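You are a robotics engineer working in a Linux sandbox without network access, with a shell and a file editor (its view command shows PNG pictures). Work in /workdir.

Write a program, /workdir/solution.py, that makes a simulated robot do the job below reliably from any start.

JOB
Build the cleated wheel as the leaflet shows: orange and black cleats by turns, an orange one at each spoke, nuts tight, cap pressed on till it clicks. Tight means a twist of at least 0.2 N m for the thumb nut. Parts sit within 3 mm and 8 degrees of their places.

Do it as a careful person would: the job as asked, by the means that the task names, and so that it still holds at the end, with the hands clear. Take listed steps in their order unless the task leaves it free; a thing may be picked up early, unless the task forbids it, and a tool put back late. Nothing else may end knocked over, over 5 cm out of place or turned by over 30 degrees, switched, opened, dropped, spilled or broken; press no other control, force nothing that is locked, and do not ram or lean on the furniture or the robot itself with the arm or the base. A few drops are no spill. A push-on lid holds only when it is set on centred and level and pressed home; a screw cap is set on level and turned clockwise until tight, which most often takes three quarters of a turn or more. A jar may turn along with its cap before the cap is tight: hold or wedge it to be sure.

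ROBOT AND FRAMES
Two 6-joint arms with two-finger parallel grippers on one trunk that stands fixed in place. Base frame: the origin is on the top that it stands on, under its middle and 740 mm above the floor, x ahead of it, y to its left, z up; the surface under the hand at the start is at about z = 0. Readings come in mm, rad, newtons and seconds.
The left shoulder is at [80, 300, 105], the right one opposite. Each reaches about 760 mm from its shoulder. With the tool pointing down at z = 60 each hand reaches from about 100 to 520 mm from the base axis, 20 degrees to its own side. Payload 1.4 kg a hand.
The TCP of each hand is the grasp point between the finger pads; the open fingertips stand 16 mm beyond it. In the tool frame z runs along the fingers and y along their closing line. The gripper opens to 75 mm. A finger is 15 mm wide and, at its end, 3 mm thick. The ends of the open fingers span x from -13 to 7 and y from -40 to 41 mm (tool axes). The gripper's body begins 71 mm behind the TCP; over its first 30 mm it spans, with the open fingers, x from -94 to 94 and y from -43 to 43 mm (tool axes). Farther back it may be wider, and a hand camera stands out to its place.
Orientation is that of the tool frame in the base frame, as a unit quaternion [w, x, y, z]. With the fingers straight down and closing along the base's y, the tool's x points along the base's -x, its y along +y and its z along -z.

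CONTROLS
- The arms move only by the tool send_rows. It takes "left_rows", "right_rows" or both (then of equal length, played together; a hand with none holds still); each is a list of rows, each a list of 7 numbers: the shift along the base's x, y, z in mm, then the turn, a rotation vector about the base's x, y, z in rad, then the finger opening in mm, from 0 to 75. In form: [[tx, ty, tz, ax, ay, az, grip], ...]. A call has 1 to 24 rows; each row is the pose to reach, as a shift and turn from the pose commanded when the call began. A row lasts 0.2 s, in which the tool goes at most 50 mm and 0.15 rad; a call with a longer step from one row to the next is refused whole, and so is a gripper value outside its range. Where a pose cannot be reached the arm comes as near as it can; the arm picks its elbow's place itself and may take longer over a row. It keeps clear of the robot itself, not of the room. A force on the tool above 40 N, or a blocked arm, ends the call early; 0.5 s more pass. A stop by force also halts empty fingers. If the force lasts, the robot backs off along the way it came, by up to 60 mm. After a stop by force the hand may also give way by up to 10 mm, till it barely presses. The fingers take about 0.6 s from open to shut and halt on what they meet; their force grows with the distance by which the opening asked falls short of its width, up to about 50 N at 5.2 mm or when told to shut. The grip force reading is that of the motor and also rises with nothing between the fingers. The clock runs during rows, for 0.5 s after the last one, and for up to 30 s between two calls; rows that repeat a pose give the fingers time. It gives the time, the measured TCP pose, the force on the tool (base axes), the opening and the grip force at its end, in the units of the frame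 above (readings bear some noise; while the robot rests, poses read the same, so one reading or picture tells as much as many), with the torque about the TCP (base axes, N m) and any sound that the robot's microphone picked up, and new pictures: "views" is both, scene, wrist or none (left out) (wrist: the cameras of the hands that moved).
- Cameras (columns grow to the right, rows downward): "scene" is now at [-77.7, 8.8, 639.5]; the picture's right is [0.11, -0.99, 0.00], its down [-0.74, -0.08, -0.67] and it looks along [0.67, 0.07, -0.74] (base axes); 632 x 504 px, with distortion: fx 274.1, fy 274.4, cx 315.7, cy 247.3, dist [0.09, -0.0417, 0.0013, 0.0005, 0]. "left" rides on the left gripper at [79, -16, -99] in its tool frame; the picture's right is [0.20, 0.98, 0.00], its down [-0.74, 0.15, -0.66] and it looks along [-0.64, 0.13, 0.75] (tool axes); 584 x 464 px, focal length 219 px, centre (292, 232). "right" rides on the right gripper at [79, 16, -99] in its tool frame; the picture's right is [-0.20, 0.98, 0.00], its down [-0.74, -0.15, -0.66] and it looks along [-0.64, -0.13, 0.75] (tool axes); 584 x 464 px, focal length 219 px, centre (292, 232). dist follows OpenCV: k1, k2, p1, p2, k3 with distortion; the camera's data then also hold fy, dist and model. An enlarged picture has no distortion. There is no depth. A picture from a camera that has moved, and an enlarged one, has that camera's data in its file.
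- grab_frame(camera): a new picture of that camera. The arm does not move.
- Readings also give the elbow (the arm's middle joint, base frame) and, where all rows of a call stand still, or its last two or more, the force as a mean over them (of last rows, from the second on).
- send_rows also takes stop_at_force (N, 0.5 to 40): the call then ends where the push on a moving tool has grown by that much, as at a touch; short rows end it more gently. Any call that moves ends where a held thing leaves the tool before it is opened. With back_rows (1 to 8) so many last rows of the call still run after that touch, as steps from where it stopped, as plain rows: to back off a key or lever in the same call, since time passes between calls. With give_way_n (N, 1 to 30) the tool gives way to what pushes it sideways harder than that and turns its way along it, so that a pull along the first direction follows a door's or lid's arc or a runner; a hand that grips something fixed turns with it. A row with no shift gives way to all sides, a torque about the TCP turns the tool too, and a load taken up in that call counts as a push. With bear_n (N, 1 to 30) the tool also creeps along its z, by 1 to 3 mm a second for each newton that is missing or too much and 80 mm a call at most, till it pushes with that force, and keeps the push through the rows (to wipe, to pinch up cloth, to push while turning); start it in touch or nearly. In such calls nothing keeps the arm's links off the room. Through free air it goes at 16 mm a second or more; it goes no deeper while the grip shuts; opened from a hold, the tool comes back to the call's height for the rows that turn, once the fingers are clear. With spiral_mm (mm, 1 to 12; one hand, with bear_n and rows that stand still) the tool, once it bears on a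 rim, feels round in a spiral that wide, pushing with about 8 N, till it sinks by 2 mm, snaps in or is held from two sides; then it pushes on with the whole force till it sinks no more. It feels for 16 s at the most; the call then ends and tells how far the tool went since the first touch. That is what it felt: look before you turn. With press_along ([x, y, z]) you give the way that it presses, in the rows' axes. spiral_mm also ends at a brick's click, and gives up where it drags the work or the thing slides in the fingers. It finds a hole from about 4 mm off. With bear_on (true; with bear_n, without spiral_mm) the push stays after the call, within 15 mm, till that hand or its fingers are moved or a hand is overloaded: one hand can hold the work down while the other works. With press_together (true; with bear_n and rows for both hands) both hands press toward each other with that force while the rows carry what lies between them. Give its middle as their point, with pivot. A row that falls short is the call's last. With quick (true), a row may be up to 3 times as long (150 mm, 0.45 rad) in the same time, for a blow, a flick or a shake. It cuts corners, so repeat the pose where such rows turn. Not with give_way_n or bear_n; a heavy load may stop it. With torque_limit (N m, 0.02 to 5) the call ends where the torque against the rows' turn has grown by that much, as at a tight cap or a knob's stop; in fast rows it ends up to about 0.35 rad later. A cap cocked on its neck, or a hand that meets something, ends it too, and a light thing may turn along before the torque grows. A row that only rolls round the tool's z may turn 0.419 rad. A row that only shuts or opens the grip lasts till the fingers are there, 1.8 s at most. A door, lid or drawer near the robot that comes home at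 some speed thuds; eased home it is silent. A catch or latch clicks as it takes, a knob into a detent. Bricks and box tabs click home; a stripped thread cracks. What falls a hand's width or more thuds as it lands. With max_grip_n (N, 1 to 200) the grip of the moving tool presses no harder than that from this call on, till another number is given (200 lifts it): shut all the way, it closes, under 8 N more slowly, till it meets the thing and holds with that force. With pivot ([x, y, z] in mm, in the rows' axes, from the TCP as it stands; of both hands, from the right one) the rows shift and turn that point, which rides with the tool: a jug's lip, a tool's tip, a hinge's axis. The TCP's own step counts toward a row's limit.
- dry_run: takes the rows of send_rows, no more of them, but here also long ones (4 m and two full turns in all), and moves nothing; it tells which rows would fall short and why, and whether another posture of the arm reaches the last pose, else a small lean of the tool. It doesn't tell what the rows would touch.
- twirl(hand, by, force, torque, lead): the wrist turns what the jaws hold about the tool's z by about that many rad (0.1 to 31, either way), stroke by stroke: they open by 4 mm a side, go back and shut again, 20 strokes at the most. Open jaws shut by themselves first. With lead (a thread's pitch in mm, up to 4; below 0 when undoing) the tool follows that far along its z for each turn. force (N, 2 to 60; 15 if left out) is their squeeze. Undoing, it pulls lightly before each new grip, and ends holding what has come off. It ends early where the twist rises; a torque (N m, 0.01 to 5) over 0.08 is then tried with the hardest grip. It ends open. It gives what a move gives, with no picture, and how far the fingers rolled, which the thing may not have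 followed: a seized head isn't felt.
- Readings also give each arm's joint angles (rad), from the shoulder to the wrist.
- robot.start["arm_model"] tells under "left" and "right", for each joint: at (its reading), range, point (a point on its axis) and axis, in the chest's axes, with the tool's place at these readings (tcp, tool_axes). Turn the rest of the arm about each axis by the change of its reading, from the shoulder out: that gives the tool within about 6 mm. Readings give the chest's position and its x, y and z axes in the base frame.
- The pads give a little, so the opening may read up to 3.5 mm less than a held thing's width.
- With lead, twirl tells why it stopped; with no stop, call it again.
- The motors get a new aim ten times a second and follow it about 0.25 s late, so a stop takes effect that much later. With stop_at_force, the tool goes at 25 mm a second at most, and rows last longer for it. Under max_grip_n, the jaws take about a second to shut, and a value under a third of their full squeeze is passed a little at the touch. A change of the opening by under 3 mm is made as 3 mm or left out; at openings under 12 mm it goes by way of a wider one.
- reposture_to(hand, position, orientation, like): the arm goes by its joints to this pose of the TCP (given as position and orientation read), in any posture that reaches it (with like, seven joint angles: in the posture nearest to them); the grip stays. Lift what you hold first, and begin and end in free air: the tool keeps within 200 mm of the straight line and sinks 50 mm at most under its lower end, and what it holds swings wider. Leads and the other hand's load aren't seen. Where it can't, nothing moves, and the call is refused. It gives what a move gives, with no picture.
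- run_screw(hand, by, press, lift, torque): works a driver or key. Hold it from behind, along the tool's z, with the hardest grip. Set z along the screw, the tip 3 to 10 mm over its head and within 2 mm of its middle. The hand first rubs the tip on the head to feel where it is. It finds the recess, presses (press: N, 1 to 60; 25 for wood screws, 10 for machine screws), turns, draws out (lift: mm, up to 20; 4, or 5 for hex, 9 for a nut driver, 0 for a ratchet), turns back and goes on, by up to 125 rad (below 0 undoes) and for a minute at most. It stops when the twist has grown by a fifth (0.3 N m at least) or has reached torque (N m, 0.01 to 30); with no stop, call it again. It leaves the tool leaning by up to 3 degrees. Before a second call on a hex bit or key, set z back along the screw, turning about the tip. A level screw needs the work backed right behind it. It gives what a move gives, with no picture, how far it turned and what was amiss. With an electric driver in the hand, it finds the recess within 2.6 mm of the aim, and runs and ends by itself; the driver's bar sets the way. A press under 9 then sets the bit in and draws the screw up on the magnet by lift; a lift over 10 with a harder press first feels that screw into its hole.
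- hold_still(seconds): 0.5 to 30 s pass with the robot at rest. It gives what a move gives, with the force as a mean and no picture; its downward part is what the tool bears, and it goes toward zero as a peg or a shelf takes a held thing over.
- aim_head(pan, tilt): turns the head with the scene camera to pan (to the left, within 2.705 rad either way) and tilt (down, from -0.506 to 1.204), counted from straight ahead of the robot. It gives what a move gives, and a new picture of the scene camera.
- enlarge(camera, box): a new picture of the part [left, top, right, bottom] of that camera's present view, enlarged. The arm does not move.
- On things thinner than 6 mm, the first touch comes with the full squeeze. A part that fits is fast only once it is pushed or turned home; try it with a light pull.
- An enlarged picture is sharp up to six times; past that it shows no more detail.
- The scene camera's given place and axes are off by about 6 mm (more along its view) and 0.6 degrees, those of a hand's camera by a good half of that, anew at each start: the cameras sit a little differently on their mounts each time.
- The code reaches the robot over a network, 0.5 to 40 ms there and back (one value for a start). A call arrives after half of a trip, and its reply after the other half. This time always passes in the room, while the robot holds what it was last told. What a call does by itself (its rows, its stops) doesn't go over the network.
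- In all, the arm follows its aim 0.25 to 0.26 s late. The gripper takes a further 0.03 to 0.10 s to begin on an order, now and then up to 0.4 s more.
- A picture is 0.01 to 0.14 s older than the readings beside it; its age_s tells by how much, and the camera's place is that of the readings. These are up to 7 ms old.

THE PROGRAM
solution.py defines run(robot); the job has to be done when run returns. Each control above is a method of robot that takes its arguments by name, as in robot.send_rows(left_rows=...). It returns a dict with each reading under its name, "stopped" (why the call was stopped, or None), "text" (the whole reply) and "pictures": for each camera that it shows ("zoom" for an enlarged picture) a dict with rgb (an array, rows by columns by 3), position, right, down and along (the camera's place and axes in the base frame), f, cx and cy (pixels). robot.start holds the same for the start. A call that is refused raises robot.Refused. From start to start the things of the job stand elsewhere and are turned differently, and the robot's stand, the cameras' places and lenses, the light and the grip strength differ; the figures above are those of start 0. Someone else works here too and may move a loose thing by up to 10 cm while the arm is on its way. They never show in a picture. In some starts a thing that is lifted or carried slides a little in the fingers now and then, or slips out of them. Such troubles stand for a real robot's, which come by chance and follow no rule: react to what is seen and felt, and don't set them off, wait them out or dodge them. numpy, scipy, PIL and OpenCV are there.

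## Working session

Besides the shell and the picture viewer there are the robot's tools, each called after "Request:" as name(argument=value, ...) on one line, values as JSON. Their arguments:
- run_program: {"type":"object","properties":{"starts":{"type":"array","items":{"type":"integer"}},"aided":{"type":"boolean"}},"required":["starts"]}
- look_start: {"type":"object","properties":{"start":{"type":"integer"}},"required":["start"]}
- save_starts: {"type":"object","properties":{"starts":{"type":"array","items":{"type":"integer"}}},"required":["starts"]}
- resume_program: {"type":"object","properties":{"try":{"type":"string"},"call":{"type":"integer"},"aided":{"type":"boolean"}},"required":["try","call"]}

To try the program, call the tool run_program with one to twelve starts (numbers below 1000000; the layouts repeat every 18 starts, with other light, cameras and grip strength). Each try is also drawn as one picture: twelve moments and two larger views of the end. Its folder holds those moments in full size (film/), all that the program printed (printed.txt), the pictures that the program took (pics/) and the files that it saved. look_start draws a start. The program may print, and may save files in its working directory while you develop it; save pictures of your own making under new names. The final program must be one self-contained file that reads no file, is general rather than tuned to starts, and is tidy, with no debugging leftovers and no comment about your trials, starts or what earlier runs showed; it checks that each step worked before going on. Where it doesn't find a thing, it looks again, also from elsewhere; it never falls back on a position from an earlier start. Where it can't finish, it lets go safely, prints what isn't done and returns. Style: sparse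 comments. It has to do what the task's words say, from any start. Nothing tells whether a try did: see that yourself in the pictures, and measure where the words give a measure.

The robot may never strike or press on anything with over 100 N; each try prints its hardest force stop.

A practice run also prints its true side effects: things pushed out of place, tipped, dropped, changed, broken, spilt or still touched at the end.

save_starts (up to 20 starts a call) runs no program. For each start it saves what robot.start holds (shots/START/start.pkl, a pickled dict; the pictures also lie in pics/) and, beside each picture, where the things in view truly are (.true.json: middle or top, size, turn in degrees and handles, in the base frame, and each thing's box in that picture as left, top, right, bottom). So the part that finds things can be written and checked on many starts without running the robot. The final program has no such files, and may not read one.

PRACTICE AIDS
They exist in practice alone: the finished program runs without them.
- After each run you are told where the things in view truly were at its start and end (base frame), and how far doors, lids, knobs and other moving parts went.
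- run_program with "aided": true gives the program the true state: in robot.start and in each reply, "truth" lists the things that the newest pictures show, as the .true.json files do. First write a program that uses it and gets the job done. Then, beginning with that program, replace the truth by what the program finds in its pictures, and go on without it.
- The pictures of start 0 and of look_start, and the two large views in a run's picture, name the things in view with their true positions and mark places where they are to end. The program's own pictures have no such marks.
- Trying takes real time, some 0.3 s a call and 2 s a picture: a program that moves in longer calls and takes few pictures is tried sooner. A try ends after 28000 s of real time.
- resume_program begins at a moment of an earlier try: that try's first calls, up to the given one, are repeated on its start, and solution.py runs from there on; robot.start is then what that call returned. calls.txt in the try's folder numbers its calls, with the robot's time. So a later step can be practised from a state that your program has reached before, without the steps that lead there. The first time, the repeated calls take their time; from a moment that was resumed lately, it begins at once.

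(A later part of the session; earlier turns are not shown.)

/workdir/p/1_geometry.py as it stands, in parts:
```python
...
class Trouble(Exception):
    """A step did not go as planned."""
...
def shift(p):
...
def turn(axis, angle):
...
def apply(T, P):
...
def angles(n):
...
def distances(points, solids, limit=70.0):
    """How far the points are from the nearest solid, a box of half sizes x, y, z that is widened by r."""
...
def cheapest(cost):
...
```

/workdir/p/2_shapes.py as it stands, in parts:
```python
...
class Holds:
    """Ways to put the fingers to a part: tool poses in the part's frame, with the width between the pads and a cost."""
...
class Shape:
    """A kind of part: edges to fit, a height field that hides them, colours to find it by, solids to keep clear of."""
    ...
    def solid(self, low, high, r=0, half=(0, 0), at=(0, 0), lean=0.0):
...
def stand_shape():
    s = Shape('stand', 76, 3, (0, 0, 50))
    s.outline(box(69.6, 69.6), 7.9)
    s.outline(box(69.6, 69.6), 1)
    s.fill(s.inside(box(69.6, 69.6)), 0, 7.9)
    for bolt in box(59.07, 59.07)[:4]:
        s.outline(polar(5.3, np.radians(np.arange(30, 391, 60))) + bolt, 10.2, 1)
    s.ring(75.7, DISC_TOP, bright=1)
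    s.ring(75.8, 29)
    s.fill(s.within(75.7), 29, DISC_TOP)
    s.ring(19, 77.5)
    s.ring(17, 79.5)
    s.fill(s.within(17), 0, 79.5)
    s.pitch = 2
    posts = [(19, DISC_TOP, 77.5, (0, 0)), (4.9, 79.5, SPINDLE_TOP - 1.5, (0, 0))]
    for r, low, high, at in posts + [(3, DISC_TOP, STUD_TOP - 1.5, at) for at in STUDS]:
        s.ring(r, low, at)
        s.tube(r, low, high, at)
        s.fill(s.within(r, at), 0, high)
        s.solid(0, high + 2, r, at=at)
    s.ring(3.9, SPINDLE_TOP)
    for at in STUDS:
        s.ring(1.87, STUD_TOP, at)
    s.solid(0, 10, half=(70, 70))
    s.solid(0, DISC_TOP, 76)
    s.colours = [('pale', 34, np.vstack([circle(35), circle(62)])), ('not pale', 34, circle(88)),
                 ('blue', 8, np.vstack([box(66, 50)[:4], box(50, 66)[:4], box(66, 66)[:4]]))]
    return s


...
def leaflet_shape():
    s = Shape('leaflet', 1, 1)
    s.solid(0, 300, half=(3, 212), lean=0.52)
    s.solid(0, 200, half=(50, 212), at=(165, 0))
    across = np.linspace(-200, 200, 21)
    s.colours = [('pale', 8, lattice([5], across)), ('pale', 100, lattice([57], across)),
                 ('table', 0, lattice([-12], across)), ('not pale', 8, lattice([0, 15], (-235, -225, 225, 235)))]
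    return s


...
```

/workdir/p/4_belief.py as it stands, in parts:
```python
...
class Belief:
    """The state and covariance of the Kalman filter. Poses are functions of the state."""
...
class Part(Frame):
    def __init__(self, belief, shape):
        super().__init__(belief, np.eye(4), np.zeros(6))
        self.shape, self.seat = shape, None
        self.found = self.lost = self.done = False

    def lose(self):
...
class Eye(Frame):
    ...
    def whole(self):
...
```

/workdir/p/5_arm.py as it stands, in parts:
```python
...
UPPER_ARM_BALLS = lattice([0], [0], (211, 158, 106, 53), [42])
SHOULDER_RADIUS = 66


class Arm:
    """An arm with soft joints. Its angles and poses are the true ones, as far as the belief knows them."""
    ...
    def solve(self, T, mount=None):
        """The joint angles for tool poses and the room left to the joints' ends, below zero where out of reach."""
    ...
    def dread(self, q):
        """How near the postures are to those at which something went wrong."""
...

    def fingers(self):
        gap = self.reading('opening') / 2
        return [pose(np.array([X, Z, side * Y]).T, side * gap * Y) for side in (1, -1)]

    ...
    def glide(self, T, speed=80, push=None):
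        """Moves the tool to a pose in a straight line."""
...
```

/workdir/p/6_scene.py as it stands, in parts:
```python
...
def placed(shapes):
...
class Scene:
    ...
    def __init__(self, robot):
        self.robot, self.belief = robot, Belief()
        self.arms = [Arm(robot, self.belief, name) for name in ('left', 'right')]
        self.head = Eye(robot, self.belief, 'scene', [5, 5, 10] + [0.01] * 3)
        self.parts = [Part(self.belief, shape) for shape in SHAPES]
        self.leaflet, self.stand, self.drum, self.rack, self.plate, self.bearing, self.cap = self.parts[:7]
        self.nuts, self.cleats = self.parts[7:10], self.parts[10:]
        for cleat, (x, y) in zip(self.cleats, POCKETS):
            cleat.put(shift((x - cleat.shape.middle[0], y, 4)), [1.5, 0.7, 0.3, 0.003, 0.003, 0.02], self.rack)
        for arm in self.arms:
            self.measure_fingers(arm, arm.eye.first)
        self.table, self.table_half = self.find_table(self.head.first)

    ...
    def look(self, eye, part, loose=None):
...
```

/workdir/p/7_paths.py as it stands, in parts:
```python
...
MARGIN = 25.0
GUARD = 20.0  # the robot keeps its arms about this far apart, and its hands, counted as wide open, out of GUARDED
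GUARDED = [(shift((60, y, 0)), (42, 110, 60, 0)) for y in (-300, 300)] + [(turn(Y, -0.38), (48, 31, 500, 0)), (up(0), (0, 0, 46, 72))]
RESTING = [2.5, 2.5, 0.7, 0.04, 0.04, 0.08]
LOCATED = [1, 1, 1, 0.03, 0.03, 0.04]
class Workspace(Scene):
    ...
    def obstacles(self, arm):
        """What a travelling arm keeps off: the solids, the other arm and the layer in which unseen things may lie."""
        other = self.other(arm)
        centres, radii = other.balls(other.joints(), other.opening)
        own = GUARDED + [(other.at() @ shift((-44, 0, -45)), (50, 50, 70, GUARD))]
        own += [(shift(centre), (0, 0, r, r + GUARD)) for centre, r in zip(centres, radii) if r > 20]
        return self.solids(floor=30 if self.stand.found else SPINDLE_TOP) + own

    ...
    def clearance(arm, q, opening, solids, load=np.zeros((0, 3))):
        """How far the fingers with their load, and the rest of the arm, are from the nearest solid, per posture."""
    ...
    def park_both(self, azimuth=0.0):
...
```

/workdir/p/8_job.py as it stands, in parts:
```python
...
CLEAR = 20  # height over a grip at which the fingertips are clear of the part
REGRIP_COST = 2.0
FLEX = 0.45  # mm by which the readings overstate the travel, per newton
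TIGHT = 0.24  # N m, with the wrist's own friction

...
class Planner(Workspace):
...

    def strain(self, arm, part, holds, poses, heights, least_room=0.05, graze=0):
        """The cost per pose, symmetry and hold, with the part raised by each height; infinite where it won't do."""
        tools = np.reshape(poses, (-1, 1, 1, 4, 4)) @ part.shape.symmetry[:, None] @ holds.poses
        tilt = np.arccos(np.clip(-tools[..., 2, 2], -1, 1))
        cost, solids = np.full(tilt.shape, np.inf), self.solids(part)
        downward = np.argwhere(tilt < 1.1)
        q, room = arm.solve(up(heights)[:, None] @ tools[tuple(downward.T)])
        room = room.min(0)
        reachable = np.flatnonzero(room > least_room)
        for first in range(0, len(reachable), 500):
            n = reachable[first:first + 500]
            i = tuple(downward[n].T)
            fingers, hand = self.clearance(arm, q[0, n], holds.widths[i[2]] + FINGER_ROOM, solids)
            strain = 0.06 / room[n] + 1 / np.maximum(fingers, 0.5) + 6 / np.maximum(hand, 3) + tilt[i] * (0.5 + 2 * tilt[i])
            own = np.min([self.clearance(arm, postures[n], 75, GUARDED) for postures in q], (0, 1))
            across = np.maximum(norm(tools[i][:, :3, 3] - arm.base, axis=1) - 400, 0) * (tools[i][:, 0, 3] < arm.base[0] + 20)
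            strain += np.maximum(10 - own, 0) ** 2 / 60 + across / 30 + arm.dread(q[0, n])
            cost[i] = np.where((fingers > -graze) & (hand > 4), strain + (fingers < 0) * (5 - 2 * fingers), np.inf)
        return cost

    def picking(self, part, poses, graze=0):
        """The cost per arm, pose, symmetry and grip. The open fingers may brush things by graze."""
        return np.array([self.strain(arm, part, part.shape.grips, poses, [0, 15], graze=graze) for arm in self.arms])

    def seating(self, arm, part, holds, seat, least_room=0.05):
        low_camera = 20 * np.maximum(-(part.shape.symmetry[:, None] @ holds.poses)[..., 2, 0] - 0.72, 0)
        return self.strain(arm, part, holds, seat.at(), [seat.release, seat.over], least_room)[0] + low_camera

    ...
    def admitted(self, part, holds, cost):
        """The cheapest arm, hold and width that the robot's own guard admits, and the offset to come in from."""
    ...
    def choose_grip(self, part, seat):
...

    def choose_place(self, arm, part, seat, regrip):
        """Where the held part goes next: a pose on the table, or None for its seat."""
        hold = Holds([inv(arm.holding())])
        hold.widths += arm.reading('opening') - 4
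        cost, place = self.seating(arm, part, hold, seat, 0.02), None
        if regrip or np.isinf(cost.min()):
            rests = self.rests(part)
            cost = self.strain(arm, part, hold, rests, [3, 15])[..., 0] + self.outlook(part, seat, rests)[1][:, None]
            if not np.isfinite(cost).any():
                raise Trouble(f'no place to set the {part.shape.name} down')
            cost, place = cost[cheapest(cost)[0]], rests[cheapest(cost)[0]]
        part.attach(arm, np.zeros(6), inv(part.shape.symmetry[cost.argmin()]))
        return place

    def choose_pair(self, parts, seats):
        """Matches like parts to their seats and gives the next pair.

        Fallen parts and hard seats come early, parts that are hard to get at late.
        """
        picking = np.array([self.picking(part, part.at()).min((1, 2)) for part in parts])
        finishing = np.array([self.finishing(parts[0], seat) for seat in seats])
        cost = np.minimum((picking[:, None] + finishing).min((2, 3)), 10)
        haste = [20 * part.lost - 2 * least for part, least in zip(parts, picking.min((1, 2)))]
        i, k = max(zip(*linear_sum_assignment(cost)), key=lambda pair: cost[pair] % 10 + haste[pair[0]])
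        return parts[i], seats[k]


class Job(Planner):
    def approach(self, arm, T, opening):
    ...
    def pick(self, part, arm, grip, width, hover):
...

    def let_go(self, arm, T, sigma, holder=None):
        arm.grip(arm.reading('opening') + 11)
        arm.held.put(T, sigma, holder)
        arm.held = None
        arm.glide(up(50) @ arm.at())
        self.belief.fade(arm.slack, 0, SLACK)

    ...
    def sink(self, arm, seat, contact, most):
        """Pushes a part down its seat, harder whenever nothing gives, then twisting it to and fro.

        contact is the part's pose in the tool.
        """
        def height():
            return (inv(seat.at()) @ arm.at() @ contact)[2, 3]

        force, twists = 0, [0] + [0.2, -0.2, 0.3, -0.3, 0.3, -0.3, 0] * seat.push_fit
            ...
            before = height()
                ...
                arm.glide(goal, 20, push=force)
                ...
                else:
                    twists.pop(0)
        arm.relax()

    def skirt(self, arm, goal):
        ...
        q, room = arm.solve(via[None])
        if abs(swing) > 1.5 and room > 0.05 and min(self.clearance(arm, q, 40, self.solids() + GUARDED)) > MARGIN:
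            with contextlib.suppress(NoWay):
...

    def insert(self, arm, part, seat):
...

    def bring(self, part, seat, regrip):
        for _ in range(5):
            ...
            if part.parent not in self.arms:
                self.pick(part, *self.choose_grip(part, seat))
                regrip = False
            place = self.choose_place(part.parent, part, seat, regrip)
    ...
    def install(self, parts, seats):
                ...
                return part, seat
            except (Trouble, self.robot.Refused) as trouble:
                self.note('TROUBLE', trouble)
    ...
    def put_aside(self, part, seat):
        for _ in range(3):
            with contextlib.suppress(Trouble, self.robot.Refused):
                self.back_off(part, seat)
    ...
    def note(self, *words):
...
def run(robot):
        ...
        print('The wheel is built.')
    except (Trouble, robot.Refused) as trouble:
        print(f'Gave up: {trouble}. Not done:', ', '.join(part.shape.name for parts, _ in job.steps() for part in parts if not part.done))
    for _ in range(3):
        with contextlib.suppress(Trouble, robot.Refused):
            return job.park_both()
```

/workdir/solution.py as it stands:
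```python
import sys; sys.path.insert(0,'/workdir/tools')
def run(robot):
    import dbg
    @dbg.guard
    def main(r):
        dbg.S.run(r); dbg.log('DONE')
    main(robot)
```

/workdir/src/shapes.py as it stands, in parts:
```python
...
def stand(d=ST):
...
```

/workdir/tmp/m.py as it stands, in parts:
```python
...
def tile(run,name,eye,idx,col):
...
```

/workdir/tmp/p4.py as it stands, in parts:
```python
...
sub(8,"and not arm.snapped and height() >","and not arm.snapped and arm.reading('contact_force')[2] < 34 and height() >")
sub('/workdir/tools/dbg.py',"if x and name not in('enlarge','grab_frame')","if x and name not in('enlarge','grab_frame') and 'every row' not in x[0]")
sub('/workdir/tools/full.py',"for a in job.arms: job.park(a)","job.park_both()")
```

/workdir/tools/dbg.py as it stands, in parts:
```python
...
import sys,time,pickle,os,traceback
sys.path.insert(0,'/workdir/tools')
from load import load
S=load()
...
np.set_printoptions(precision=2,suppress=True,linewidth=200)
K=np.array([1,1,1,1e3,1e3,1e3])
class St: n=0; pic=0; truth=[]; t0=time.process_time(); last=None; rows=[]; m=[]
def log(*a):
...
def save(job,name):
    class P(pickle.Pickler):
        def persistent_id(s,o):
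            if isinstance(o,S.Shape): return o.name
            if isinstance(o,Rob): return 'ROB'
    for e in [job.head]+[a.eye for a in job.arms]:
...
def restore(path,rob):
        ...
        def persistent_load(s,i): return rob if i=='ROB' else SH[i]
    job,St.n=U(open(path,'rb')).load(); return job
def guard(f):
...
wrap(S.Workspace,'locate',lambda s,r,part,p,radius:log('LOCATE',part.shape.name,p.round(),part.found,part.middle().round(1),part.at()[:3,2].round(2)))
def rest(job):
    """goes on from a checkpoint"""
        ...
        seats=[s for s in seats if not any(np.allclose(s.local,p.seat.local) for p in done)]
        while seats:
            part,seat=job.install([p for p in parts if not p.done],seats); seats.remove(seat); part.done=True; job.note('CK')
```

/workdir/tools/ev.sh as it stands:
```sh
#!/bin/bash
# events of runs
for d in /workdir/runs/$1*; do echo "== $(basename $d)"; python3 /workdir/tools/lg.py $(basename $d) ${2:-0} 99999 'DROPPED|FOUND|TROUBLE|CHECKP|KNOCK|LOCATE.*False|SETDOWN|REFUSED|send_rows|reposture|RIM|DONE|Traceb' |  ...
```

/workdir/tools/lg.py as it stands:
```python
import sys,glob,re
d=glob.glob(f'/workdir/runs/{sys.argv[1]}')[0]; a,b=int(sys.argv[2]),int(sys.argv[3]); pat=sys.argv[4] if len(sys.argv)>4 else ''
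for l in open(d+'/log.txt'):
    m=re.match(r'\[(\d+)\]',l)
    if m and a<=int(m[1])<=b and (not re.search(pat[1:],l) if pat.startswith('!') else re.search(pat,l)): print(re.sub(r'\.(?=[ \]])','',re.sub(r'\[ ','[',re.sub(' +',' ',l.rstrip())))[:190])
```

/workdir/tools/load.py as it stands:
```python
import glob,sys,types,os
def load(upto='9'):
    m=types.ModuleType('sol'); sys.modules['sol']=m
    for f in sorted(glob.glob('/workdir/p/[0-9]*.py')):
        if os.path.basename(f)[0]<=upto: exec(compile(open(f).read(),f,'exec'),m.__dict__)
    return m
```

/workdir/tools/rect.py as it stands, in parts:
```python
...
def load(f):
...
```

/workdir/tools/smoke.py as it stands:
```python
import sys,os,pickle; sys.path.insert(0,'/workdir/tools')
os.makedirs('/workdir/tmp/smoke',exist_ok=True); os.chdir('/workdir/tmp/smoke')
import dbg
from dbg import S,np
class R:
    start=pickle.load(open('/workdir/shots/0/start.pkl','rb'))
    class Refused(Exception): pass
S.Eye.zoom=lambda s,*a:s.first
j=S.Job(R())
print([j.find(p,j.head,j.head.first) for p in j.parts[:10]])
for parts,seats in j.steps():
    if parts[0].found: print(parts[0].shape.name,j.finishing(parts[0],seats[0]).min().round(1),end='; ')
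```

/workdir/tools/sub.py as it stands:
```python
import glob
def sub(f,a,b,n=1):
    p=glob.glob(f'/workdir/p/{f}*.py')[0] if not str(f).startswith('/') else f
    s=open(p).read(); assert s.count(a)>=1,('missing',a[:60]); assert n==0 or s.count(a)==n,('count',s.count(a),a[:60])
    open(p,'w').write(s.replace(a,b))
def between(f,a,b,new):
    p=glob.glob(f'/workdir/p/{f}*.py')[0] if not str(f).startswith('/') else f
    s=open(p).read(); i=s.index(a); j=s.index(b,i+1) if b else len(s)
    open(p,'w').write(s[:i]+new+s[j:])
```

```bash
cd /workdir && python3 - <<'E'
import sys; sys.path.insert(0,'tools')
from sub import *
sub(2,"    s = Shape('leaflet', 1, 1)\n","    s = Shape('leaflet', 1, 1)\n    s.big = True\n")
# guard follows the mount
sub(7,'''GUARD = 20.0  # the robot keeps its arms about this far apart, and its hands, counted as wide open, out of GUARDED
GUARDED = [(shift((60, y, 0)), (42, 110, 60, 0)) for y in (-300, 300)] + [(turn(Y, -0.38), (48, 31, 500, 0)), (up(0), (0, 0, 46, 72))]
''','''GUARD = 20.0  # the robot keeps its arms about this far apart
''')
sub(5,"SHOULDER_RADIUS = 66\n",'''SHOULDER_RADIUS = 66
GUARDED = [(shift((60, -300, 0)), (42, 110, 60, 0)), (shift((60, 300, 0)), (42, 110, 60, 0)),
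           (turn(Y, -0.38), (48, 31, 500, 0)), (up(0), (0, 0, 46, 72))]
''')
sub(5,"    def fingers(self):\n",'''    def guarded(self):
        """The solids that the robot keeps the hand out of, counting it as wide open."""
        return [(self.mount.at() @ shift(-self.base) @ T, size) for T, size in GUARDED]

    def fingers(self):
''')
sub(7,"own = GUARDED + [","own = arm.guarded() + [")
sub(8,"self.solids() + GUARDED","self.solids() + arm.guarded()")
between(8,"    def strain(","    def picking(",'''    def effort(self, arm, part, tools, widths, heights, least_room=0.05, graze=0):
        """The cost of tool poses at a part, each also raised by the heights; infinite where they won't do."""
        tilt = np.arccos(np.clip(-tools[..., 2, 2], -1, 1))
        cost, solids = np.full(tilt.shape, np.inf), self.solids(part)
        downward = np.argwhere(tilt < 1.1)
        q, room = arm.solve(up(heights)[:, None] @ tools[tuple(downward.T)])
        room = room.min(0)
        reachable = np.flatnonzero(room > least_room)
        for first in range(0, len(reachable), 500):
            n = reachable[first:first + 500]
            i = tuple(downward[n].T)
            fingers, hand = self.clearance(arm, q[0, n], widths[i[-1]] + FINGER_ROOM, solids)
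            strain = 0.06 / room[n] + 1 / np.maximum(fingers, 0.5) + 6 / np.maximum(hand, 3) + tilt[i] * (0.5 + 2 * tilt[i])
            own = np.min([self.clearance(arm, postures[n], 75, arm.guarded()) for postures in q], (0, 1))
            across = np.maximum(norm(tools[i][:, :3, 3] - arm.base, axis=1) - 400, 0) * (tools[i][:, 0, 3] < arm.base[0] + 20)
            strain += np.maximum(10 - own, 0) ** 2 / 60 + across / 30 + arm.dread(q[0, n])
            cost[i] = np.where((fingers > -graze) & (hand > 4), strain + (fingers < 0) * (5 - 2 * fingers), np.inf)
        return cost

    def strain(self, arm, part, holds, poses, heights, **limits):
        """The cost per pose of the part, symmetry and hold."""
        tools = np.reshape(poses, (-1, 1, 1, 4, 4)) @ part.shape.symmetry[:, None] @ holds.poses
        return self.effort(arm, part, tools, holds.widths, heights, **limits)

''')
sub(8,"seat, least_room=0.05):\n        low","seat, **limits):\n        low")
sub(8,"seat.over], least_room)[0]","seat.over], **limits)[0]")
sub(8,"hold, seat, 0.02)","hold, seat, least_room=0.02)")
sub(8,"    def choose_place(",'''    def choose_shove(self, part):
        """A shift that frees a part, and a hold that puts the shut fingers or one of the open ones behind it."""
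        middle, body, options = part.middle(), apply(part.at(), part.shape.body), []
        for yaw in angles(24):
            way = turn(Z, yaw)[:3, 1]
            path = shift(np.outer(np.linspace(0, SHOVE, 5), way))
            behind = ((body - middle) @ way).min() - 7
            holds = Holds()
            for (opening, ahead), pad in itertools.product(((0, -6), (75, 37.5)), (5, 11, 15)):
                holds.add(middle + way * (behind + ahead), opening - FINGER_ROOM, [yaw], range(-60, 61, 10), pad, rolls=(0, 180))
            cost = np.array([self.effort(arm, part, path[:, None] @ holds.poses, holds.widths, [0, 15], graze=3) for arm in self.arms])
            gaps = distances(apply(path, body), self.solids(part, -1000)).min(1)
            hindrance = np.maximum(min(gaps[0], 5) - gaps, 0).sum() + min(self.picking(part, path[-2] @ part.at()).min(), 20)
            holds.poses = inv(part.at()) @ holds.poses
            options.append((cost.max(1, keepdims=True) + hindrance - gaps[-1] / 15, holds, SHOVE * way))
        for cost, holds, way in sorted(options, key=lambda option: option[0].min()):
            with contextlib.suppress(Trouble):
                return way, *self.admitted(part, holds, np.where(cost < cost.min() + 4, cost, np.inf))
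        raise Trouble(f'no way to get at the {part.shape.name}')

    def choose_place(''')
sub(8,"    def let_go(",'''    def shove(self, part, way, arm, hold, width, hover):
        self.approach(arm, shift(hover) @ part.at() @ hold, width + FINGER_ROOM)
        for height in (CLEAR, 0):
            self.look(arm.eye, part)
            arm.glide(up(height) @ part.at() @ hold, 40)
        part.put(shift(way) @ part.at(), np.zeros(6))
        part.lose()
        arm.glide(part.at() @ hold, 30, push=0)

    def let_go(''')
sub(8,"REGRIP_COST = 2.0\n","REGRIP_COST = 2.0\nSHOVE = 60\n")
sub(8,'''                self.pick(part, *self.choose_grip(part, seat))
''','''                self.fetch(part, seat)
''')
sub(8,"    def bring(",'''    def fetch(self, part, seat):
        """Picks a part up. One that cannot be gripped, or that was missed again and again, is shoved elsewhere first."""
        part.tries, plan = part.tries + 1, None
        if part.tries % 5:
            with contextlib.suppress(Trouble):
                plan = self.choose_grip(part, seat)
        if not plan:
            self.shove(part, *self.choose_shove(part))
            raise Trouble(f'the {part.shape.name} cannot be gripped where it lies')
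        self.pick(part, *plan)
        part.tries = 0

    def bring(''')
sub(4,"self.shape, self.seat = shape, None","self.shape, self.seat, self.tries = shape, None, 0")
sub(8,'''                else:
                    twists.pop(0)
''','''                elif not twists.pop(0):
                    force -= 6
''')
sub(8,"haste = [20 * part.lost - 2 * least for","haste = [30 * part.lost - 2 * min(least, 10) for")
sub(8,"(Trouble, self.robot.Refused) as","self.troubles as")
sub(8,"suppress(Trouble, self.robot.Refused)","suppress(*self.troubles)")
sub(8,"(Trouble, robot.Refused) as","job.troubles as")
sub(8,"suppress(Trouble, robot.Refused)","suppress(*job.troubles)")
sub('6_',"self.robot, self.belief = robot, Belief()","self.belief, self.troubles = Belief(), (Trouble, robot.Refused, ValueError)")
sub('/workdir/tools/dbg.py',"K=np.array","S.Part.tries=0\nK=np.array")
sub('/workdir/tools/dbg.py',".load(); return job",".load(); job.troubles=(S.Trouble,rob.Refused); return job")
sub('/workdir/tools/dbg.py',"            if isinstance(o,Rob): return 'ROB'","            if isinstance(o,Rob) or o is job.troubles: return 'ROB'")
E
grep -n "self.robot" p/6*.py p/7*.py p/8*.py; cat > tmp/e.py <<'E'
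import sys,time; sys.path.insert(0,'/workdir/tools')
from cases import *
def adm(s,part,holds,cost):
    a,_,k=S.cheapest(cost)
    if np.isfinite(cost.min()) and s.n<6:
        s.n+=1;T=part.at()@holds.poses[k]; print(a,cost.min().round(1),np.isfinite(cost).sum(),holds.widths[k],'p',T[:3,3].round(),'z',T[:3,2],'x',T[:3,0])
    raise S.Trouble()
S.Job.admitted=adm
j=restore('/workdir/runs/061_start112/ck/673.pkl'); j.n=0
n=min(j.nuts,key=lambda n:n.middle()[0]); n.put(S.shift((162.4,-306.4,0)),np.zeros(6)); t=time.time()
try: j.choose_shove(n)
except S.Trouble: print(time.time()-t)
E
python3 tmp/e.py;  python3 tools/lg.py 058_start19 400 560 'LOCATE|TROUBLE|CHECK|DROP' | cut -c1-130 | uniq -f1 | head
```

```text
p/6b_shots.py:13:        self.depth = self.robot_depth = self.cast(robot, 3)
p/6b_shots.py:19:        self.depth = np.minimum(self.robot_depth, self.cast(placed(known)))
1 -1.6 18 61.0 p [ 176. -320.   28.] z [-0. -0. -1.] x [-0.71 -0.71  0.  ]
1 -1.4 7 61.0 p [ 168. -324.   23.] z [ 0.3   0.17 -0.94] x [-0.81 -0.47 -0.34]
1 -1.2 6 61.0 p [ 174. -291.   27.] z [ 0.12 -0.12 -0.98] x [-0.7   0.7  -0.17]
1 -1.1 15 61.0 p [ 179. -316.   28.] z [-0. -0. -1.] x [-0.5  -0.87  0.  ]
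1 -0.8 10 61.0 p [ 179. -297.   28.] z [ 0. -0. -1.] x [-0.5   0.87 -0.  ]
1 7.3 8 61.0 p [ 181. -301.   27.] z [-0.   -0.34 -0.94] x [-0.   -0.94  0.34]
2.8073976039886475
[436] CHECKPOINT 436 cpu 104
[472] CHECKPOINT 472 cpu 107
[472] TROUBLE no way to get at the orange cleat
```

```bash
cd /workdir && python3 - <<'E'
import sys; sys.path.insert(0,'tools')
from sub import *
between(8,"    def choose_shove(","        for cost, holds, way in sorted",'''    def choose_shove(self, part):
        """A shift that frees a part, and a hold that puts the shut fingers or one of the open ones behind it."""
        middle, body, options = part.middle(), apply(part.at(), part.shape.body), []
        for yaw in angles(24):
            way, holds = turn(Z, yaw)[:3, 1], Holds()
            path = shift(np.outer(np.linspace(0, SHOVE, 7), way))
            gaps = distances(apply(path, body), self.solids(part, -1000)).min(1)
            if gaps.min() < -3:
                continue
            behind = ((body - middle) @ way).min() - 7
            for (opening, ahead), pad in itertools.product(((0, -6), (75, 37.5)), (5, 11, 15)):
                holds.add(middle + way * (behind + ahead), opening - FINGER_ROOM, [yaw], range(-60, 61, 10), pad, rolls=(0, 180))
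            tools, holds.poses = path[:, None] @ holds.poses, inv(part.at()) @ holds.poses
            cost = np.array([self.effort(arm, part, tools, holds.widths, [0, 15], graze=3) for arm in self.arms])
            cost += np.maximum(min(gaps[0], 5) - gaps, 0).sum() + min(self.picking(part, path[-2] @ part.at()).min(), 20)
            options.append((cost.max(1, keepdims=True) - gaps[-1] / 15, holds, SHOVE * way))
''')
sub(8,'''        haste = [30 * part.lost - 2 * min(least, 10) for part, least in zip(parts, picking.min((1, 2)))]
''','''        haste = [part.lost * (200 if norm(part.middle() - self.stand.middle()) < 120 else 20) for part in parts]
        haste -= 2 * np.minimum(picking.min((1, 2)), 50)
''')
sub(8,"        self.approach(arm, shift(hover) @ part.at() @ hold, width + FINGER_ROOM)\n","        self.note('SHOVE', way, width, (part.at() @ hold)[:3].round(2).tolist())\n        self.approach(arm, shift(hover) @ part.at() @ hold, width + FINGER_ROOM)\n")
E
sed -i 's/|SETDOWN|REFUSED/|SHOVE|SETDOWN|REFUSED/; s/(RIM|SETDOWN)/(RIM|SETDOWN|SHOVE)/' tools/ev.sh
cat > tools/res.py <<'E'
import sys,os,re; sys.path.insert(0,'/workdir/tools')
def run(robot):
    import dbg
    from dbg import S,log,np,K,cv2
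    @dbg.guard
    def main(r):
        job=dbg.restore('/workdir/runs/RUN/ck/CALL.pkl',r); dbg.rest(job,COUNT)
        job.park_both()
        job.head.whole(); log('DONE'); print('DONE')
    main(robot)
E
cat > tools/mkres.sh <<'E'
#!/bin/bash
sed "s/RUN/$1/; s/CALL/$2/; s/COUNT/${3:-99}/" /workdir/tools/res.py > /workdir/solution.py
E
python3 - <<'E'
import sys; sys.path.insert(0,'/workdir/tools')
from sub import *
sub('/workdir/tools/dbg.py',"def rest(job):","def rest(job,count=99):")
sub('/workdir/tools/dbg.py',"        while seats:\n            part,seat=job.install","        while seats:\n            count-=1\n            if count<0: return\n            part,seat=job.install")
E
python3 tmp/e.py | tail -2; python3 tools/smoke.py; bash tools/mkres.sh 061_start112 673 1
```

```text
1 7.3 8 61.0 p [ 181. -301.   27.] z [-0.   -0.34 -0.94] x [-0.   -0.94  0.34]
2.509450912475586
[True, True, True, False, False, True, True, True, True, False]
drum 0.8; thumb nut 0.6; bearing 0.7; cap 0.6; 
```

Request:
resume_program(try="061_start112", call=673)

```text
start 112: the program ran to its end; ended at 803 s after 167 calls; force stops 0; side effects: none; picture: runs/062_start112/film.png
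truly, at the start (base frame, mm): wheel drum middle [221.0, 220.0, 23.0], turned -67.0 degrees; tall cleat middle [275.0, -174.0, 27.0], turned -90.0 degrees; low cleat middle [276.0, -274.0, 27.0], turned -90.0 degrees; tall cleat middle [275.0, -224.0, 27.0], turned -90.0 degrees; low cleat middle [276.0, -324.0, 27.0], turned -90.0 degrees; tall cleat middle [325.0, -174.0, 27.0], turned -90.0 degrees; low cleat middle [326.0, -274.0, 27.0], turned -90.0 degrees; tall cleat middle [325.0, -224.0, 27.0], turned -90.0 degrees; low cleat middle [326.0, -324.0, 27.0], turned -90.0 degrees; tall cleat middle [375.0, -174.0, 27.0], turned -90.0 degrees; low cleat middle [376.0, -274.0, 27.0], turned -90.0 degrees; tall cleat middle [375.0, -224.0, 27.0], turned -90.0 degrees; low cleat middle [376.0, -324.0, 27.0], turned -90.0 degrees; clamp plate middle [389.0, 468.0, 8.0], turned -85.0 degrees; flanged bearing middle [261.0, 370.0, 11.0], turned -98.0 degrees; thumb nut middle [302.0, -457.0, 13.0], turned -59.0 degrees
truly, at the end (base frame, mm): wheel drum middle [275.0, -75.0, 58.0], turned 150.0 degrees; tall cleat middle [197.0, -75.0, 58.0], turned 178.0 degrees; tall cleat middle [314.0, -143.0, 58.0], turned -60.0 degrees; low cleat middle [275.0, 0.0, 58.0], turned 87.0 degrees; tall cleat middle [236.0, -7.0, 58.0], turned 120.0 degrees; low cleat middle [210.0, -37.0, 58.0], turned 150.0 degrees; tall cleat middle [353.0, -76.0, 58.0], turned -3.0 degrees; tall cleat middle [235.0, -143.0, 58.0], turned -120.0 degrees; low cleat middle [275.0, -150.0, 58.0], turned -90.0 degrees; tall cleat middle [314.0, -8.0, 58.0], turned 59.0 degrees; low cleat middle [210.0, -113.0, 58.0], turned -150.0 degrees; clamp plate middle [275.0, -74.0, 89.0], turned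 150.0 degrees; flanged bearing middle [261.0, 370.0, 11.0], turned -98.0 degrees; thumb nut middle [227.0, -75.0, 98.0], turned 9.0 degrees; thumb nut middle [302.0, -457.0, 13.0], turned -59.0 degrees; thumb nut middle [452.0, -307.0, 13.0], turned -53.0 degrees
DONE
```

```bash
cd /workdir && python3 tools/lg.py 062_start112 0 9999 'PLAN|TROUBLE|SHOVE|LOCATE|PICK' | cut -c1-200
```

```text
[678] PLAN thumb nut 1.12 right 0 0.0 [0 0 50]
[683] TROUBLE the thumb nut is not where it was
[722] LOCATE thumb nut [168 -304 10] True [163.4 -303.5 12.7] [0.01 -0 1 ]
[743] PLAN thumb nut 2.97 right 29 17.0 [20 -0 50]
[751] PICK 26.0 [25.3 26.6 27.91] 24.8
```

```bash
cd /workdir && cat > solution.py <<'E'
import sys,os,re; sys.path.insert(0,'/workdir/tools')
def run(robot):
    import dbg
    from dbg import S,log,np,K,cv2
    @dbg.guard
    def main(r):
        job=dbg.restore('/workdir/runs/061_start112/ck/673.pkl',r)
        for p in job.nuts+[job.bearing,job.cap]: p.tries=4
        min(job.nuts,key=lambda n:n.middle()[0]).tries=3
        dbg.rest(job)
        job.park_both(); log('DONE'); print('DONE')
    main(robot)
E
```

```text
(no output)
```

Request:
resume_program(try="061_start112", call=673)

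```text
start 112: the program ran to its end; ended at 1815 s after 972 calls; force stops 0; side effects: none; picture: runs/063_start112/film.png
truly, at the start (base frame, mm): wheel drum middle [221.0, 220.0, 23.0], turned -67.0 degrees; tall cleat middle [275.0, -174.0, 27.0], turned -90.0 degrees; low cleat middle [276.0, -274.0, 27.0], turned -90.0 degrees; tall cleat middle [275.0, -224.0, 27.0], turned -90.0 degrees; low cleat middle [276.0, -324.0, 27.0], turned -90.0 degrees; tall cleat middle [325.0, -174.0, 27.0], turned -90.0 degrees; low cleat middle [326.0, -274.0, 27.0], turned -90.0 degrees; tall cleat middle [325.0, -224.0, 27.0], turned -90.0 degrees; low cleat middle [326.0, -324.0, 27.0], turned -90.0 degrees; tall cleat middle [375.0, -174.0, 27.0], turned -90.0 degrees; low cleat middle [376.0, -274.0, 27.0], turned -90.0 degrees; tall cleat middle [375.0, -224.0, 27.0], turned -90.0 degrees; low cleat middle [376.0, -324.0, 27.0], turned -90.0 degrees; clamp plate middle [389.0, 468.0, 8.0], turned -85.0 degrees; flanged bearing middle [261.0, 370.0, 11.0], turned -98.0 degrees; thumb nut middle [302.0, -457.0, 13.0], turned -59.0 degrees
truly, at the end (base frame, mm): wheel drum middle [275.0, -75.0, 58.0], turned 150.0 degrees; tall cleat middle [197.0, -75.0, 58.0], turned 179.0 degrees; low cleat middle [340.0, -113.0, 58.0], turned -30.0 degrees; tall cleat middle [314.0, -143.0, 58.0], turned -60.0 degrees; low cleat middle [275.0, 0.0, 58.0], turned 87.0 degrees; tall cleat middle [236.0, -7.0, 58.0], turned 120.0 degrees; low cleat middle [210.0, -37.0, 58.0], turned 150.0 degrees; tall cleat middle [353.0, -76.0, 58.0], turned -3.0 degrees; low cleat middle [340.0, -38.0, 58.0], turned 30.0 degrees; tall cleat middle [235.0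, -143.0, 58.0], turned -120.0 degrees; low cleat middle [275.0, -150.0, 58.0], turned -90.0 degrees; tall cleat middle [314.0, -8.0, 58.0], turned 59.0 degrees; low cleat middle [210.0, -113.0, 58.0], turned -150.0 degrees; clamp plate middle [275.0, -74.0, 89.0], turned 150.0 degrees; flanged bearing middle [275.0, -75.0, 96.0], turned 110.0 degrees; thumb nut middle [299.0, -33.0, 98.0], turned -72.0 degrees
DONE
```

```bash
cd /workdir && python3 tools/lg.py 063_start112 0 9999 'TROUBLE|SHOVE|LOCATE|SETD' | cut -c1-170; bash tools/mkres.sh 058_start19 472 1
```

```text
[683] TROUBLE the thumb nut is not where it was
[721] LOCATE thumb nut [168 -308 10] True [162.4 -306.5 12.8] [0.02 -0.02 1 ]
[724] SHOVE [42.43 -42.43 0 ] 61.0 [[-0.71, -0.71, -0.0, 175.85], [-0.71, 0.71, -0.0, -319.88], [0.0, -0.0, -1.0, 27.77]]
[730] TROUBLE the right arm stopped: out of reach
[871] SHOVE [30 -51.96 0 ] 61.0 [[-0.66, -0.5, -0.56, 180.68], [-0.38, 0.87, -0.32, -318.62], [0.64, 0.0, -0.77, 24.5]]
[878] TROUBLE the thumb nut cannot be gripped where it lies
[917] LOCATE thumb nut [196 -352 10] True [185.7 -348.1 12.6] [-0.01 0.01 1 ]
[1017] SHOVE [-60 0 0] 61.0 [[0.0, 1.0, -0.0, 282.95], [1.0, -0.0, 0.0, -455.6], [0.0, -0.0, -1.0, 27.5]]
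[1025] TROUBLE the thumb nut cannot be gripped where it lies
[1062] LOCATE thumb nut [248 -456 10] True [249.5 -454.5 13.2] [-0.02 0.02 1 ]
[1185] SHOVE [60 -0 0] -14.0 [[-0.0, -1.0, 0.0, 427.7], [-1.0, 0.0, -0.0, -306.22], [0.0, 0.0, -1.0, 27.5]]
[1192] TROUBLE the thumb nut cannot be gripped where it lies
[1229] LOCATE thumb nut [512 -308 10] True [509.4 -306.7 11.4] [0.94 0.02 0.34]
[1245] SETDOWN [[0.27, -0.5, 0.82, 137.73], [0.16, 0.87, 0.47, 78.07], [-0.95, 0.0, 0.32, 7.4]]
[1361] SHOVE [-30 51.96 0 ] 61.0 [[-0.87, -0.5, 0.0, 254.41], [-0.5, 0.87, 0.0, 382.83], [-0.0, 0.0, -1.0, 26.0]]
[1368] TROUBLE the bearing cannot be gripped where it lies
[1405] LOCATE bearing [232 420 10] True [235 414.7 12.5] [0.01 0.01 1 ]
[1537] SHOVE [-57.96 15.53 0 ] 61.0 [[-0.26, -0.97, 0.0, 397.15], [-0.97, 0.26, 0.0, 201.41], [-0.0, 0.0, -1.0, 23.0]]
[1544] TROUBLE the cap cannot be gripped where it lies
[1581] LOCATE cap [360 204 10] True [364.3 208.4 7.8] [-0.01 -0 1 ]
```

Request:
resume_program(try="058_start19", call=472)

```text
start 19: the program ran to its end; ended at 503 s after 2 calls; force stops 0; side effects: none; picture: runs/064_start19/film.png
truly, at the start (base frame, mm): wheel drum middle [271.0, 209.0, 23.0], turned -109.0 degrees; tall cleat middle [258.0, -215.0, 27.0], turned -72.0 degrees; low cleat middle [290.0, -310.0, 27.0], turned -72.0 degrees; tall cleat middle [274.0, -263.0, 27.0], turned -72.0 degrees; low cleat middle [305.0, -358.0, 27.0], turned -72.0 degrees; tall cleat middle [306.0, -200.0, 27.0], turned -72.0 degrees; low cleat middle [337.0, -295.0, 27.0], turned -72.0 degrees; tall cleat middle [321.0, -247.0, 27.0], turned -72.0 degrees; low cleat middle [353.0, -342.0, 27.0], turned -72.0 degrees; tall cleat middle [353.0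, -184.0, 27.0], turned -72.0 degrees; low cleat middle [385.0, -279.0, 27.0], turned -72.0 degrees; tall cleat middle [369.0, -232.0, 27.0], turned -72.0 degrees; low cleat middle [400.0, -327.0, 27.0], turned -72.0 degrees; clamp plate middle [242.0, 463.0, 8.0], turned -130.0 degrees; flanged bearing middle [413.0, 319.0, 11.0], turned -72.0 degrees; thumb nut middle [319.0, -419.0, 13.0], turned -87.0 degrees
truly, at the end (base frame, mm): wheel drum middle [275.0, -75.0, 58.0], turned -90.0 degrees; tall cleat middle [353.0, -76.0, 58.0], turned 0.0 degrees; low cleat middle [290.0, -310.0, 27.0], turned -72.0 degrees; tall cleat middle [321.0, -152.0, 11.0], turned -88.0 degrees; low cleat middle [305.0, -358.0, 27.0], turned -72.0 degrees; tall cleat middle [236.0, -8.0, 58.0], turned 117.0 degrees; low cleat middle [337.0, -295.0, 27.0], turned -72.0 degrees; tall cleat middle [236.0, -143.0, 58.0], turned -117.0 degrees; low cleat middle [353.0, -342.0, 27.0], turned -72.0 degrees; tall cleat middle [314.0, -144.0, 58.0], turned -61.0 degrees; low cleat middle [385.0, -279.0, 27.0], turned -72.0 degrees; tall cleat middle [196.0, -76.0, 58.0], turned -180.0 degrees; low cleat middle [400.0, -327.0, 27.0], turned -72.0 degrees; clamp plate middle [242.0, 463.0, 8.0], turned -130.0 degrees; flanged bearing middle [413.0, 319.0, 11.0], turned -72.0 degrees; thumb nut middle [138.0, -397.0, 13.0], turned -55.0 degrees
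f.shove(part, *self.choose_shove(part))
                      ~~~~~~~~~~~~~~~~~^^^^^^
  File "/workdir/p/8_job.py", line 132, in choose_shove
    raise Trouble(f'no way to get at the {part.shape.name}')
sol.Trouble: no way to get at the orange cleat
```

```bash
cd /workdir && python3 tools/lg.py 064_start19 0 9999 'TROUBLE|SHOVE|LOCATE|SETD|PLAN|PICK' | cut -c1-170 | uniq -f1 | head -30
```

```text
[472] TROUBLE no way to get at the orange cleat
```

```bash
cd /workdir && cat > tmp/e.py <<'E'
import sys,time; sys.path.insert(0,'/workdir/tools')
from cases import *
j=restore('/workdir/runs/058_start19/ck/472.pkl')
n=[c for c in j.cleats[:6] if not c.seat][0]; print(n.at()[:3], n.middle())
g=n.shape.grips; T=(n.at()@n.shape.symmetry[:,None]@g.poses).reshape(-1,4,4); W=np.tile(g.widths,2)
out=[]
for a,arm in enumerate(j.arms):
    q,room=arm.solve(T); ok=np.flatnonzero((room>.05)&(-T[:,2,2]>.45))
    f,h=j.clearance(arm,q[ok],W[ok]+14,j.solids(n))
    for i,k in enumerate(ok):
        d=[np.round(j.clearance(arm,q[[k]],W[k]+14,S.placed([(p.shape,p.at())]))[0][0]) for p in (j.stand,j.rack,j.drum)]
        out.append((-f[i].round(1),h[i].round(),a,int(k),W[k],T[k,:3,2],T[k,:3,0],np.array(d)))
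for o in sorted(out,key=lambda o:o[0])[:8]: print(*o)
body=S.apply(n.at(),n.shape.body)
for yaw in S.angles(12):
    way=S.turn(S.Z,yaw)[:3,1]; print(way[:2],S.distances(S.apply(S.shift(np.outer(np.linspace(0,60,7),way)),body),j.solids(n,-1000)).min(1).round())
E
python3 tmp/e.py; python3 tools/lg.py 058_start19 0 472 'HULL' | cut -c1-100 | grep -e '-15[0-9] '
```

```text
[[   0.01   -0.      1.    298.95]
 [  -0.72    0.69    0.01 -142.4 ]
 [  -0.69   -0.72    0.01   19.35]] [ 321.61 -151.18   10.86]
5.5 23.0 1 54 25.0 [-0.5   0.44 -0.75] [-0.87 -0.26  0.42] [ 2. -6.  7.]
5.6 -31.0 1 397 45.0 [-0.    0.86 -0.52] [ 0.01 -0.52 -0.86] [-6.  5.  1.]
5.7 21.0 1 176 45.0 [ 0.01  0.24 -0.97] [-0.01  0.97  0.24] [-6.  2.  0.]
5.8 -14.0 0 108 14.0 [-0.33 -0.68 -0.66] [-0.94  0.24  0.23] [-6. 10.  1.]
5.9 16.0 1 126 25.0 [-0.    0.69 -0.72] [-1.   -0.01 -0.01] [ 5. -6.  9.]
5.9 6.0 1 177 45.0 [ 0.    0.48 -0.87] [-0.01  0.87  0.48] [-6. -2.  6.]
5.9 -4.0 1 178 45.0 [-0.    0.69 -0.72] [-0.01  0.72  0.69] [-6. -5. 11.]
6.0 19.0 1 85 25.0 [-0.    0.69 -0.72] [-1.   -0.01 -0.01] [-4. -5.  2.]
[0. 1.] [ -5. -13. -16. -17. -17. -17. -17.]
[-0.5   0.87] [ -5. -13. -17. -17. -17. -17. -17.]
[-0.87  0.5 ] [ -5. -12. -16. -17. -17. -17. -17.]
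[-1.  0.] [ -5.  -8. -10. -11. -11. -10. -11.]
[-0.87 -0.5 ] [-5. -3. -2. -2. -2. -2. -2.]
[-0.5  -0.87] [-5. -2. -2. -3. -5. -6. -6.]
[-0. -1.] [-5. -2. -2. -4. -6. -6. -6.]
[ 0.5  -0.87] [-5. -2. -6. -6. -5. -5. -3.]
[ 0.87 -0.5 ] [-5. -2. -3. -5. -5. -5. -6.]
[ 1. -0.] [-5. -1. -2. -2. -2. -1. -1.]
[0.87 0.5 ] [-5. -6. -5. -5. -4. -1.  7.]
[0.5  0.87] [ -5. -11. -14. -15. -16. -16. -16.]
[232] HULL orange cleat 5 [306 -199 26] 90 merit 0.48 sup 0.63 [322 -151 11]
[247] HULL orange cleat 10 [322 -151 11] 51 merit 0.53 sup 0.67 [322 -151 11]
```

```bash
cd /workdir && python3 - <<'E'
import sys; sys.path.insert(0,'tools')
from sub import *
sub(2,"    s.solid(0, 10, half=(70, 70))\n    s.solid(0, DISC_TOP, 76)\n","    s.solid(0, 8, half=(70, 70))\n    s.solid(0, 10, half=(64, 64))\n    s.solid(0, DISC_TOP, 60)\n    s.solid(28, DISC_TOP, 76)\n")
sub(8,"if gaps.min() < -3:","if gaps.min() < -4:")
E
cat >> tmp/e.py <<'E'
def adm(s,part,holds,cost):
    a,_,k=S.cheapest(cost)
    if np.isfinite(cost.min()):
        T=part.at()@holds.poses[k]; print(a,cost.min().round(1),np.isfinite(cost).sum(),holds.widths[k],'p',T[:3,3].round(),'z',T[:3,2],'y',T[:3,1])
    raise S.Trouble()
S.Job.admitted=adm
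for n in (n,j.cleats[7]):
    try: j.choose_shove(n)
    except S.Trouble: print('-')
E
python3 tmp/e.py | tail -20
```

```text
5.8 23.0 1 93 25.0 [ 0.    0.51 -0.86] [-1.   -0.01 -0.01] [-2. -3.  1.]
[0. 1.] [  2.  -3.  -7. -14. -16. -17. -17.]
[-0.5   0.87] [  2.  -2.  -8. -15. -17. -17. -17.]
[-0.87  0.5 ] [  2.  -1.  -3.  -9. -15. -16. -17.]
[-1.  0.] [2. 2. 2. 2. 2. 2. 2.]
[-0.87 -0.5 ] [ 2.  0. -2. -2. -2. -2. -2.]
[-0.5  -0.87] [ 2. -2. -2. -3. -5. -6. -6.]
[-0. -1.] [ 2. -2. -2. -4. -6. -6. -6.]
[ 0.5  -0.87] [ 2. -2. -6. -6. -5. -5. -3.]
[ 0.87 -0.5 ] [ 2. -2. -3. -5. -5. -5. -6.]
[ 1. -0.] [ 2. -1. -2. -2. -2. -1. -1.]
[0.87 0.5 ] [ 2. -1. -3. -4. -4. -1.  7.]
[0.5  0.87] [ 2. -2. -5. -5. -5. -4. -4.]
1 2.5 2 -14.0 p [ 357. -147.   25.] z [-0.09  0.33 -0.94] y [0.97 0.26 0.  ]
1 4.2 2 61.0 p [ 313. -156.   25.] z [ 0.    0.34 -0.94] y [ 1. -0.  0.]
1 25.8 2 -14.0 p [ 355. -138.   25.] z [-0.17  0.3  -0.94] y [0.87 0.5  0.  ]
1 26.8 1 -14.0 p [ 287. -156.   25.] z [ 0.    0.34 -0.94] y [ 1. -0. -0.]
1 35.8 2 -14.0 p [ 289. -165.   25.] z [-0.09  0.33 -0.94] y [ 0.97  0.26 -0.  ]
-
-
```

Request:
resume_program(try="058_start19", call=472)

```text
start 19: the program ran to its end; ended at 699 s after 181 calls; force stops 5, the hardest at 56 N; side effects: none; picture: runs/065_start19/film.png
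truly, at the start (base frame, mm): wheel drum middle [271.0, 209.0, 23.0], turned -109.0 degrees; tall cleat middle [258.0, -215.0, 27.0], turned -72.0 degrees; low cleat middle [290.0, -310.0, 27.0], turned -72.0 degrees; tall cleat middle [274.0, -263.0, 27.0], turned -72.0 degrees; low cleat middle [305.0, -358.0, 27.0], turned -72.0 degrees; tall cleat middle [306.0, -200.0, 27.0], turned -72.0 degrees; low cleat middle [337.0, -295.0, 27.0], turned -72.0 degrees; tall cleat middle [321.0, -247.0, 27.0], turned -72.0 degrees; low cleat middle [353.0, -342.0, 27.0], turned -72.0 degrees; tall cleat middle [353.0, -184.0, 27.0], turned -72.0 degrees; low cleat middle [385.0, -279.0, 27.0], turned -72.0 degrees; tall cleat middle [369.0, -232.0, 27.0], turned -72.0 degrees; low cleat middle [400.0, -327.0, 27.0], turned -72.0 degrees; clamp plate middle [242.0, 463.0, 8.0], turned -130.0 degrees; flanged bearing middle [413.0, 319.0, 11.0], turned -72.0 degrees; thumb nut middle [319.0, -419.0, 13.0], turned -87.0 degrees
truly, at the end (base frame, mm): wheel drum middle [275.0, -75.0, 58.0], turned -89.0 degrees; tall cleat middle [353.0, -74.0, 58.0], turned 4.0 degrees; low cleat middle [290.0, -315.0, 27.0], turned -71.0 degrees; tall cleat middle [313.0, -6.0, 58.0], turned 61.0 degrees; low cleat middle [307.0, -362.0, 27.0], turned -71.0 degrees; tall cleat middle [235.0, -8.0, 58.0], turned 123.0 degrees; low cleat middle [338.0, -299.0, 27.0], turned -71.0 degrees; tall cleat middle [237.0, -143.0, 58.0], turned -115.0 degrees; low cleat middle [354.0, -346.0, 27.0], turned -71.0 degrees; tall cleat middle [315.0, -142.0, 58.0], turned -59.0 degrees; low cleat middle [385.0, -282.0, 27.0], turned -71.0 degrees; tall cleat middle [197.0, -77.0, 58.0], turned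 -178.0 degrees; low cleat middle [401.0, -329.0, 27.0], turned -71.0 degrees; clamp plate middle [242.0, 463.0, 8.0], turned -130.0 degrees; flanged bearing middle [413.0, 319.0, 11.0], turned -72.0 degrees; thumb nut middle [319.0, -419.0, 13.0], turned -87.0 degrees
DONE
```

```bash
cd /workdir && python3 tools/lg.py 065_start19 0 9999 'TROUBLE|SHOVE|LOCATE|SETD|PLAN|PICK' | cut -c1-150 | uniq -f1 | head -30
```

```text
[475] PLAN orange cleat 12.53 right 176 90.0 [0 0 50]
[480] TROUBLE the right arm stopped: stopped in row 6 (right hand): the force on the tool passed its limit at 42 N (the readings are from after the st
[485] PLAN orange cleat 19.54 right 176 90.0 [0 0 50]
[490] TROUBLE the right arm stopped: stopped in row 6 (right hand): the force on the tool passed its limit at 43 N (the readings are from after the st
[495] PLAN orange cleat 20.08 right 176 90.0 [0 0 50]
[500] TROUBLE the right arm stopped: stopped in row 6 (right hand): the force on the tool passed its limit at 44 N (the readings are from after the st
[505] PLAN orange cleat 20.56 right 176 90.0 [0 0 50]
[510] TROUBLE the right arm stopped: stopped in row 6 (right hand): the force on the tool passed its limit at 44 N (the readings are from after the st
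[515] PLAN orange cleat 5.55 right 69 84.0 [0 0 50]
[515] SHOVE [-57.96 -15.53 0 ] -14.0 [[-0.24, 0.97, -0.09, 357.71], [0.91, 0.26, 0.33, -146.39], [0.34, 0.0, -0.94, 24.66]]
[522] TROUBLE the orange cleat cannot be gripped where it lies
[560] LOCATE orange cleat [240 -164 10] True [257.4 -160 5.9] [-1 -0.02 -0 ]
[563] PLAN orange cleat 12.41 right 178 90.0 [0 0 50]
[580] TROUBLE the right arm stopped: stopped in row 1 (right hand): the force on the tool passed its limit at 56 N (the readings are from after the st
[585] PLAN orange cleat 12.61 right 178 90.0 [0 0 50]
[601] PICK 45.0 [5.86 6.06 6.1 ] 44.9
[604] SETDOWN [[0.84, 0.2, -0.5, 220.71], [-0.49, -0.11, -0.87, 157.57], [-0.23, 0.97, 0.0, 9.11]]
[615] PLAN orange cleat 5.98 right 49 48.0 [0 0 50]
[625] PICK 25.0 [52.89 53.9 54.94] 24.6
```

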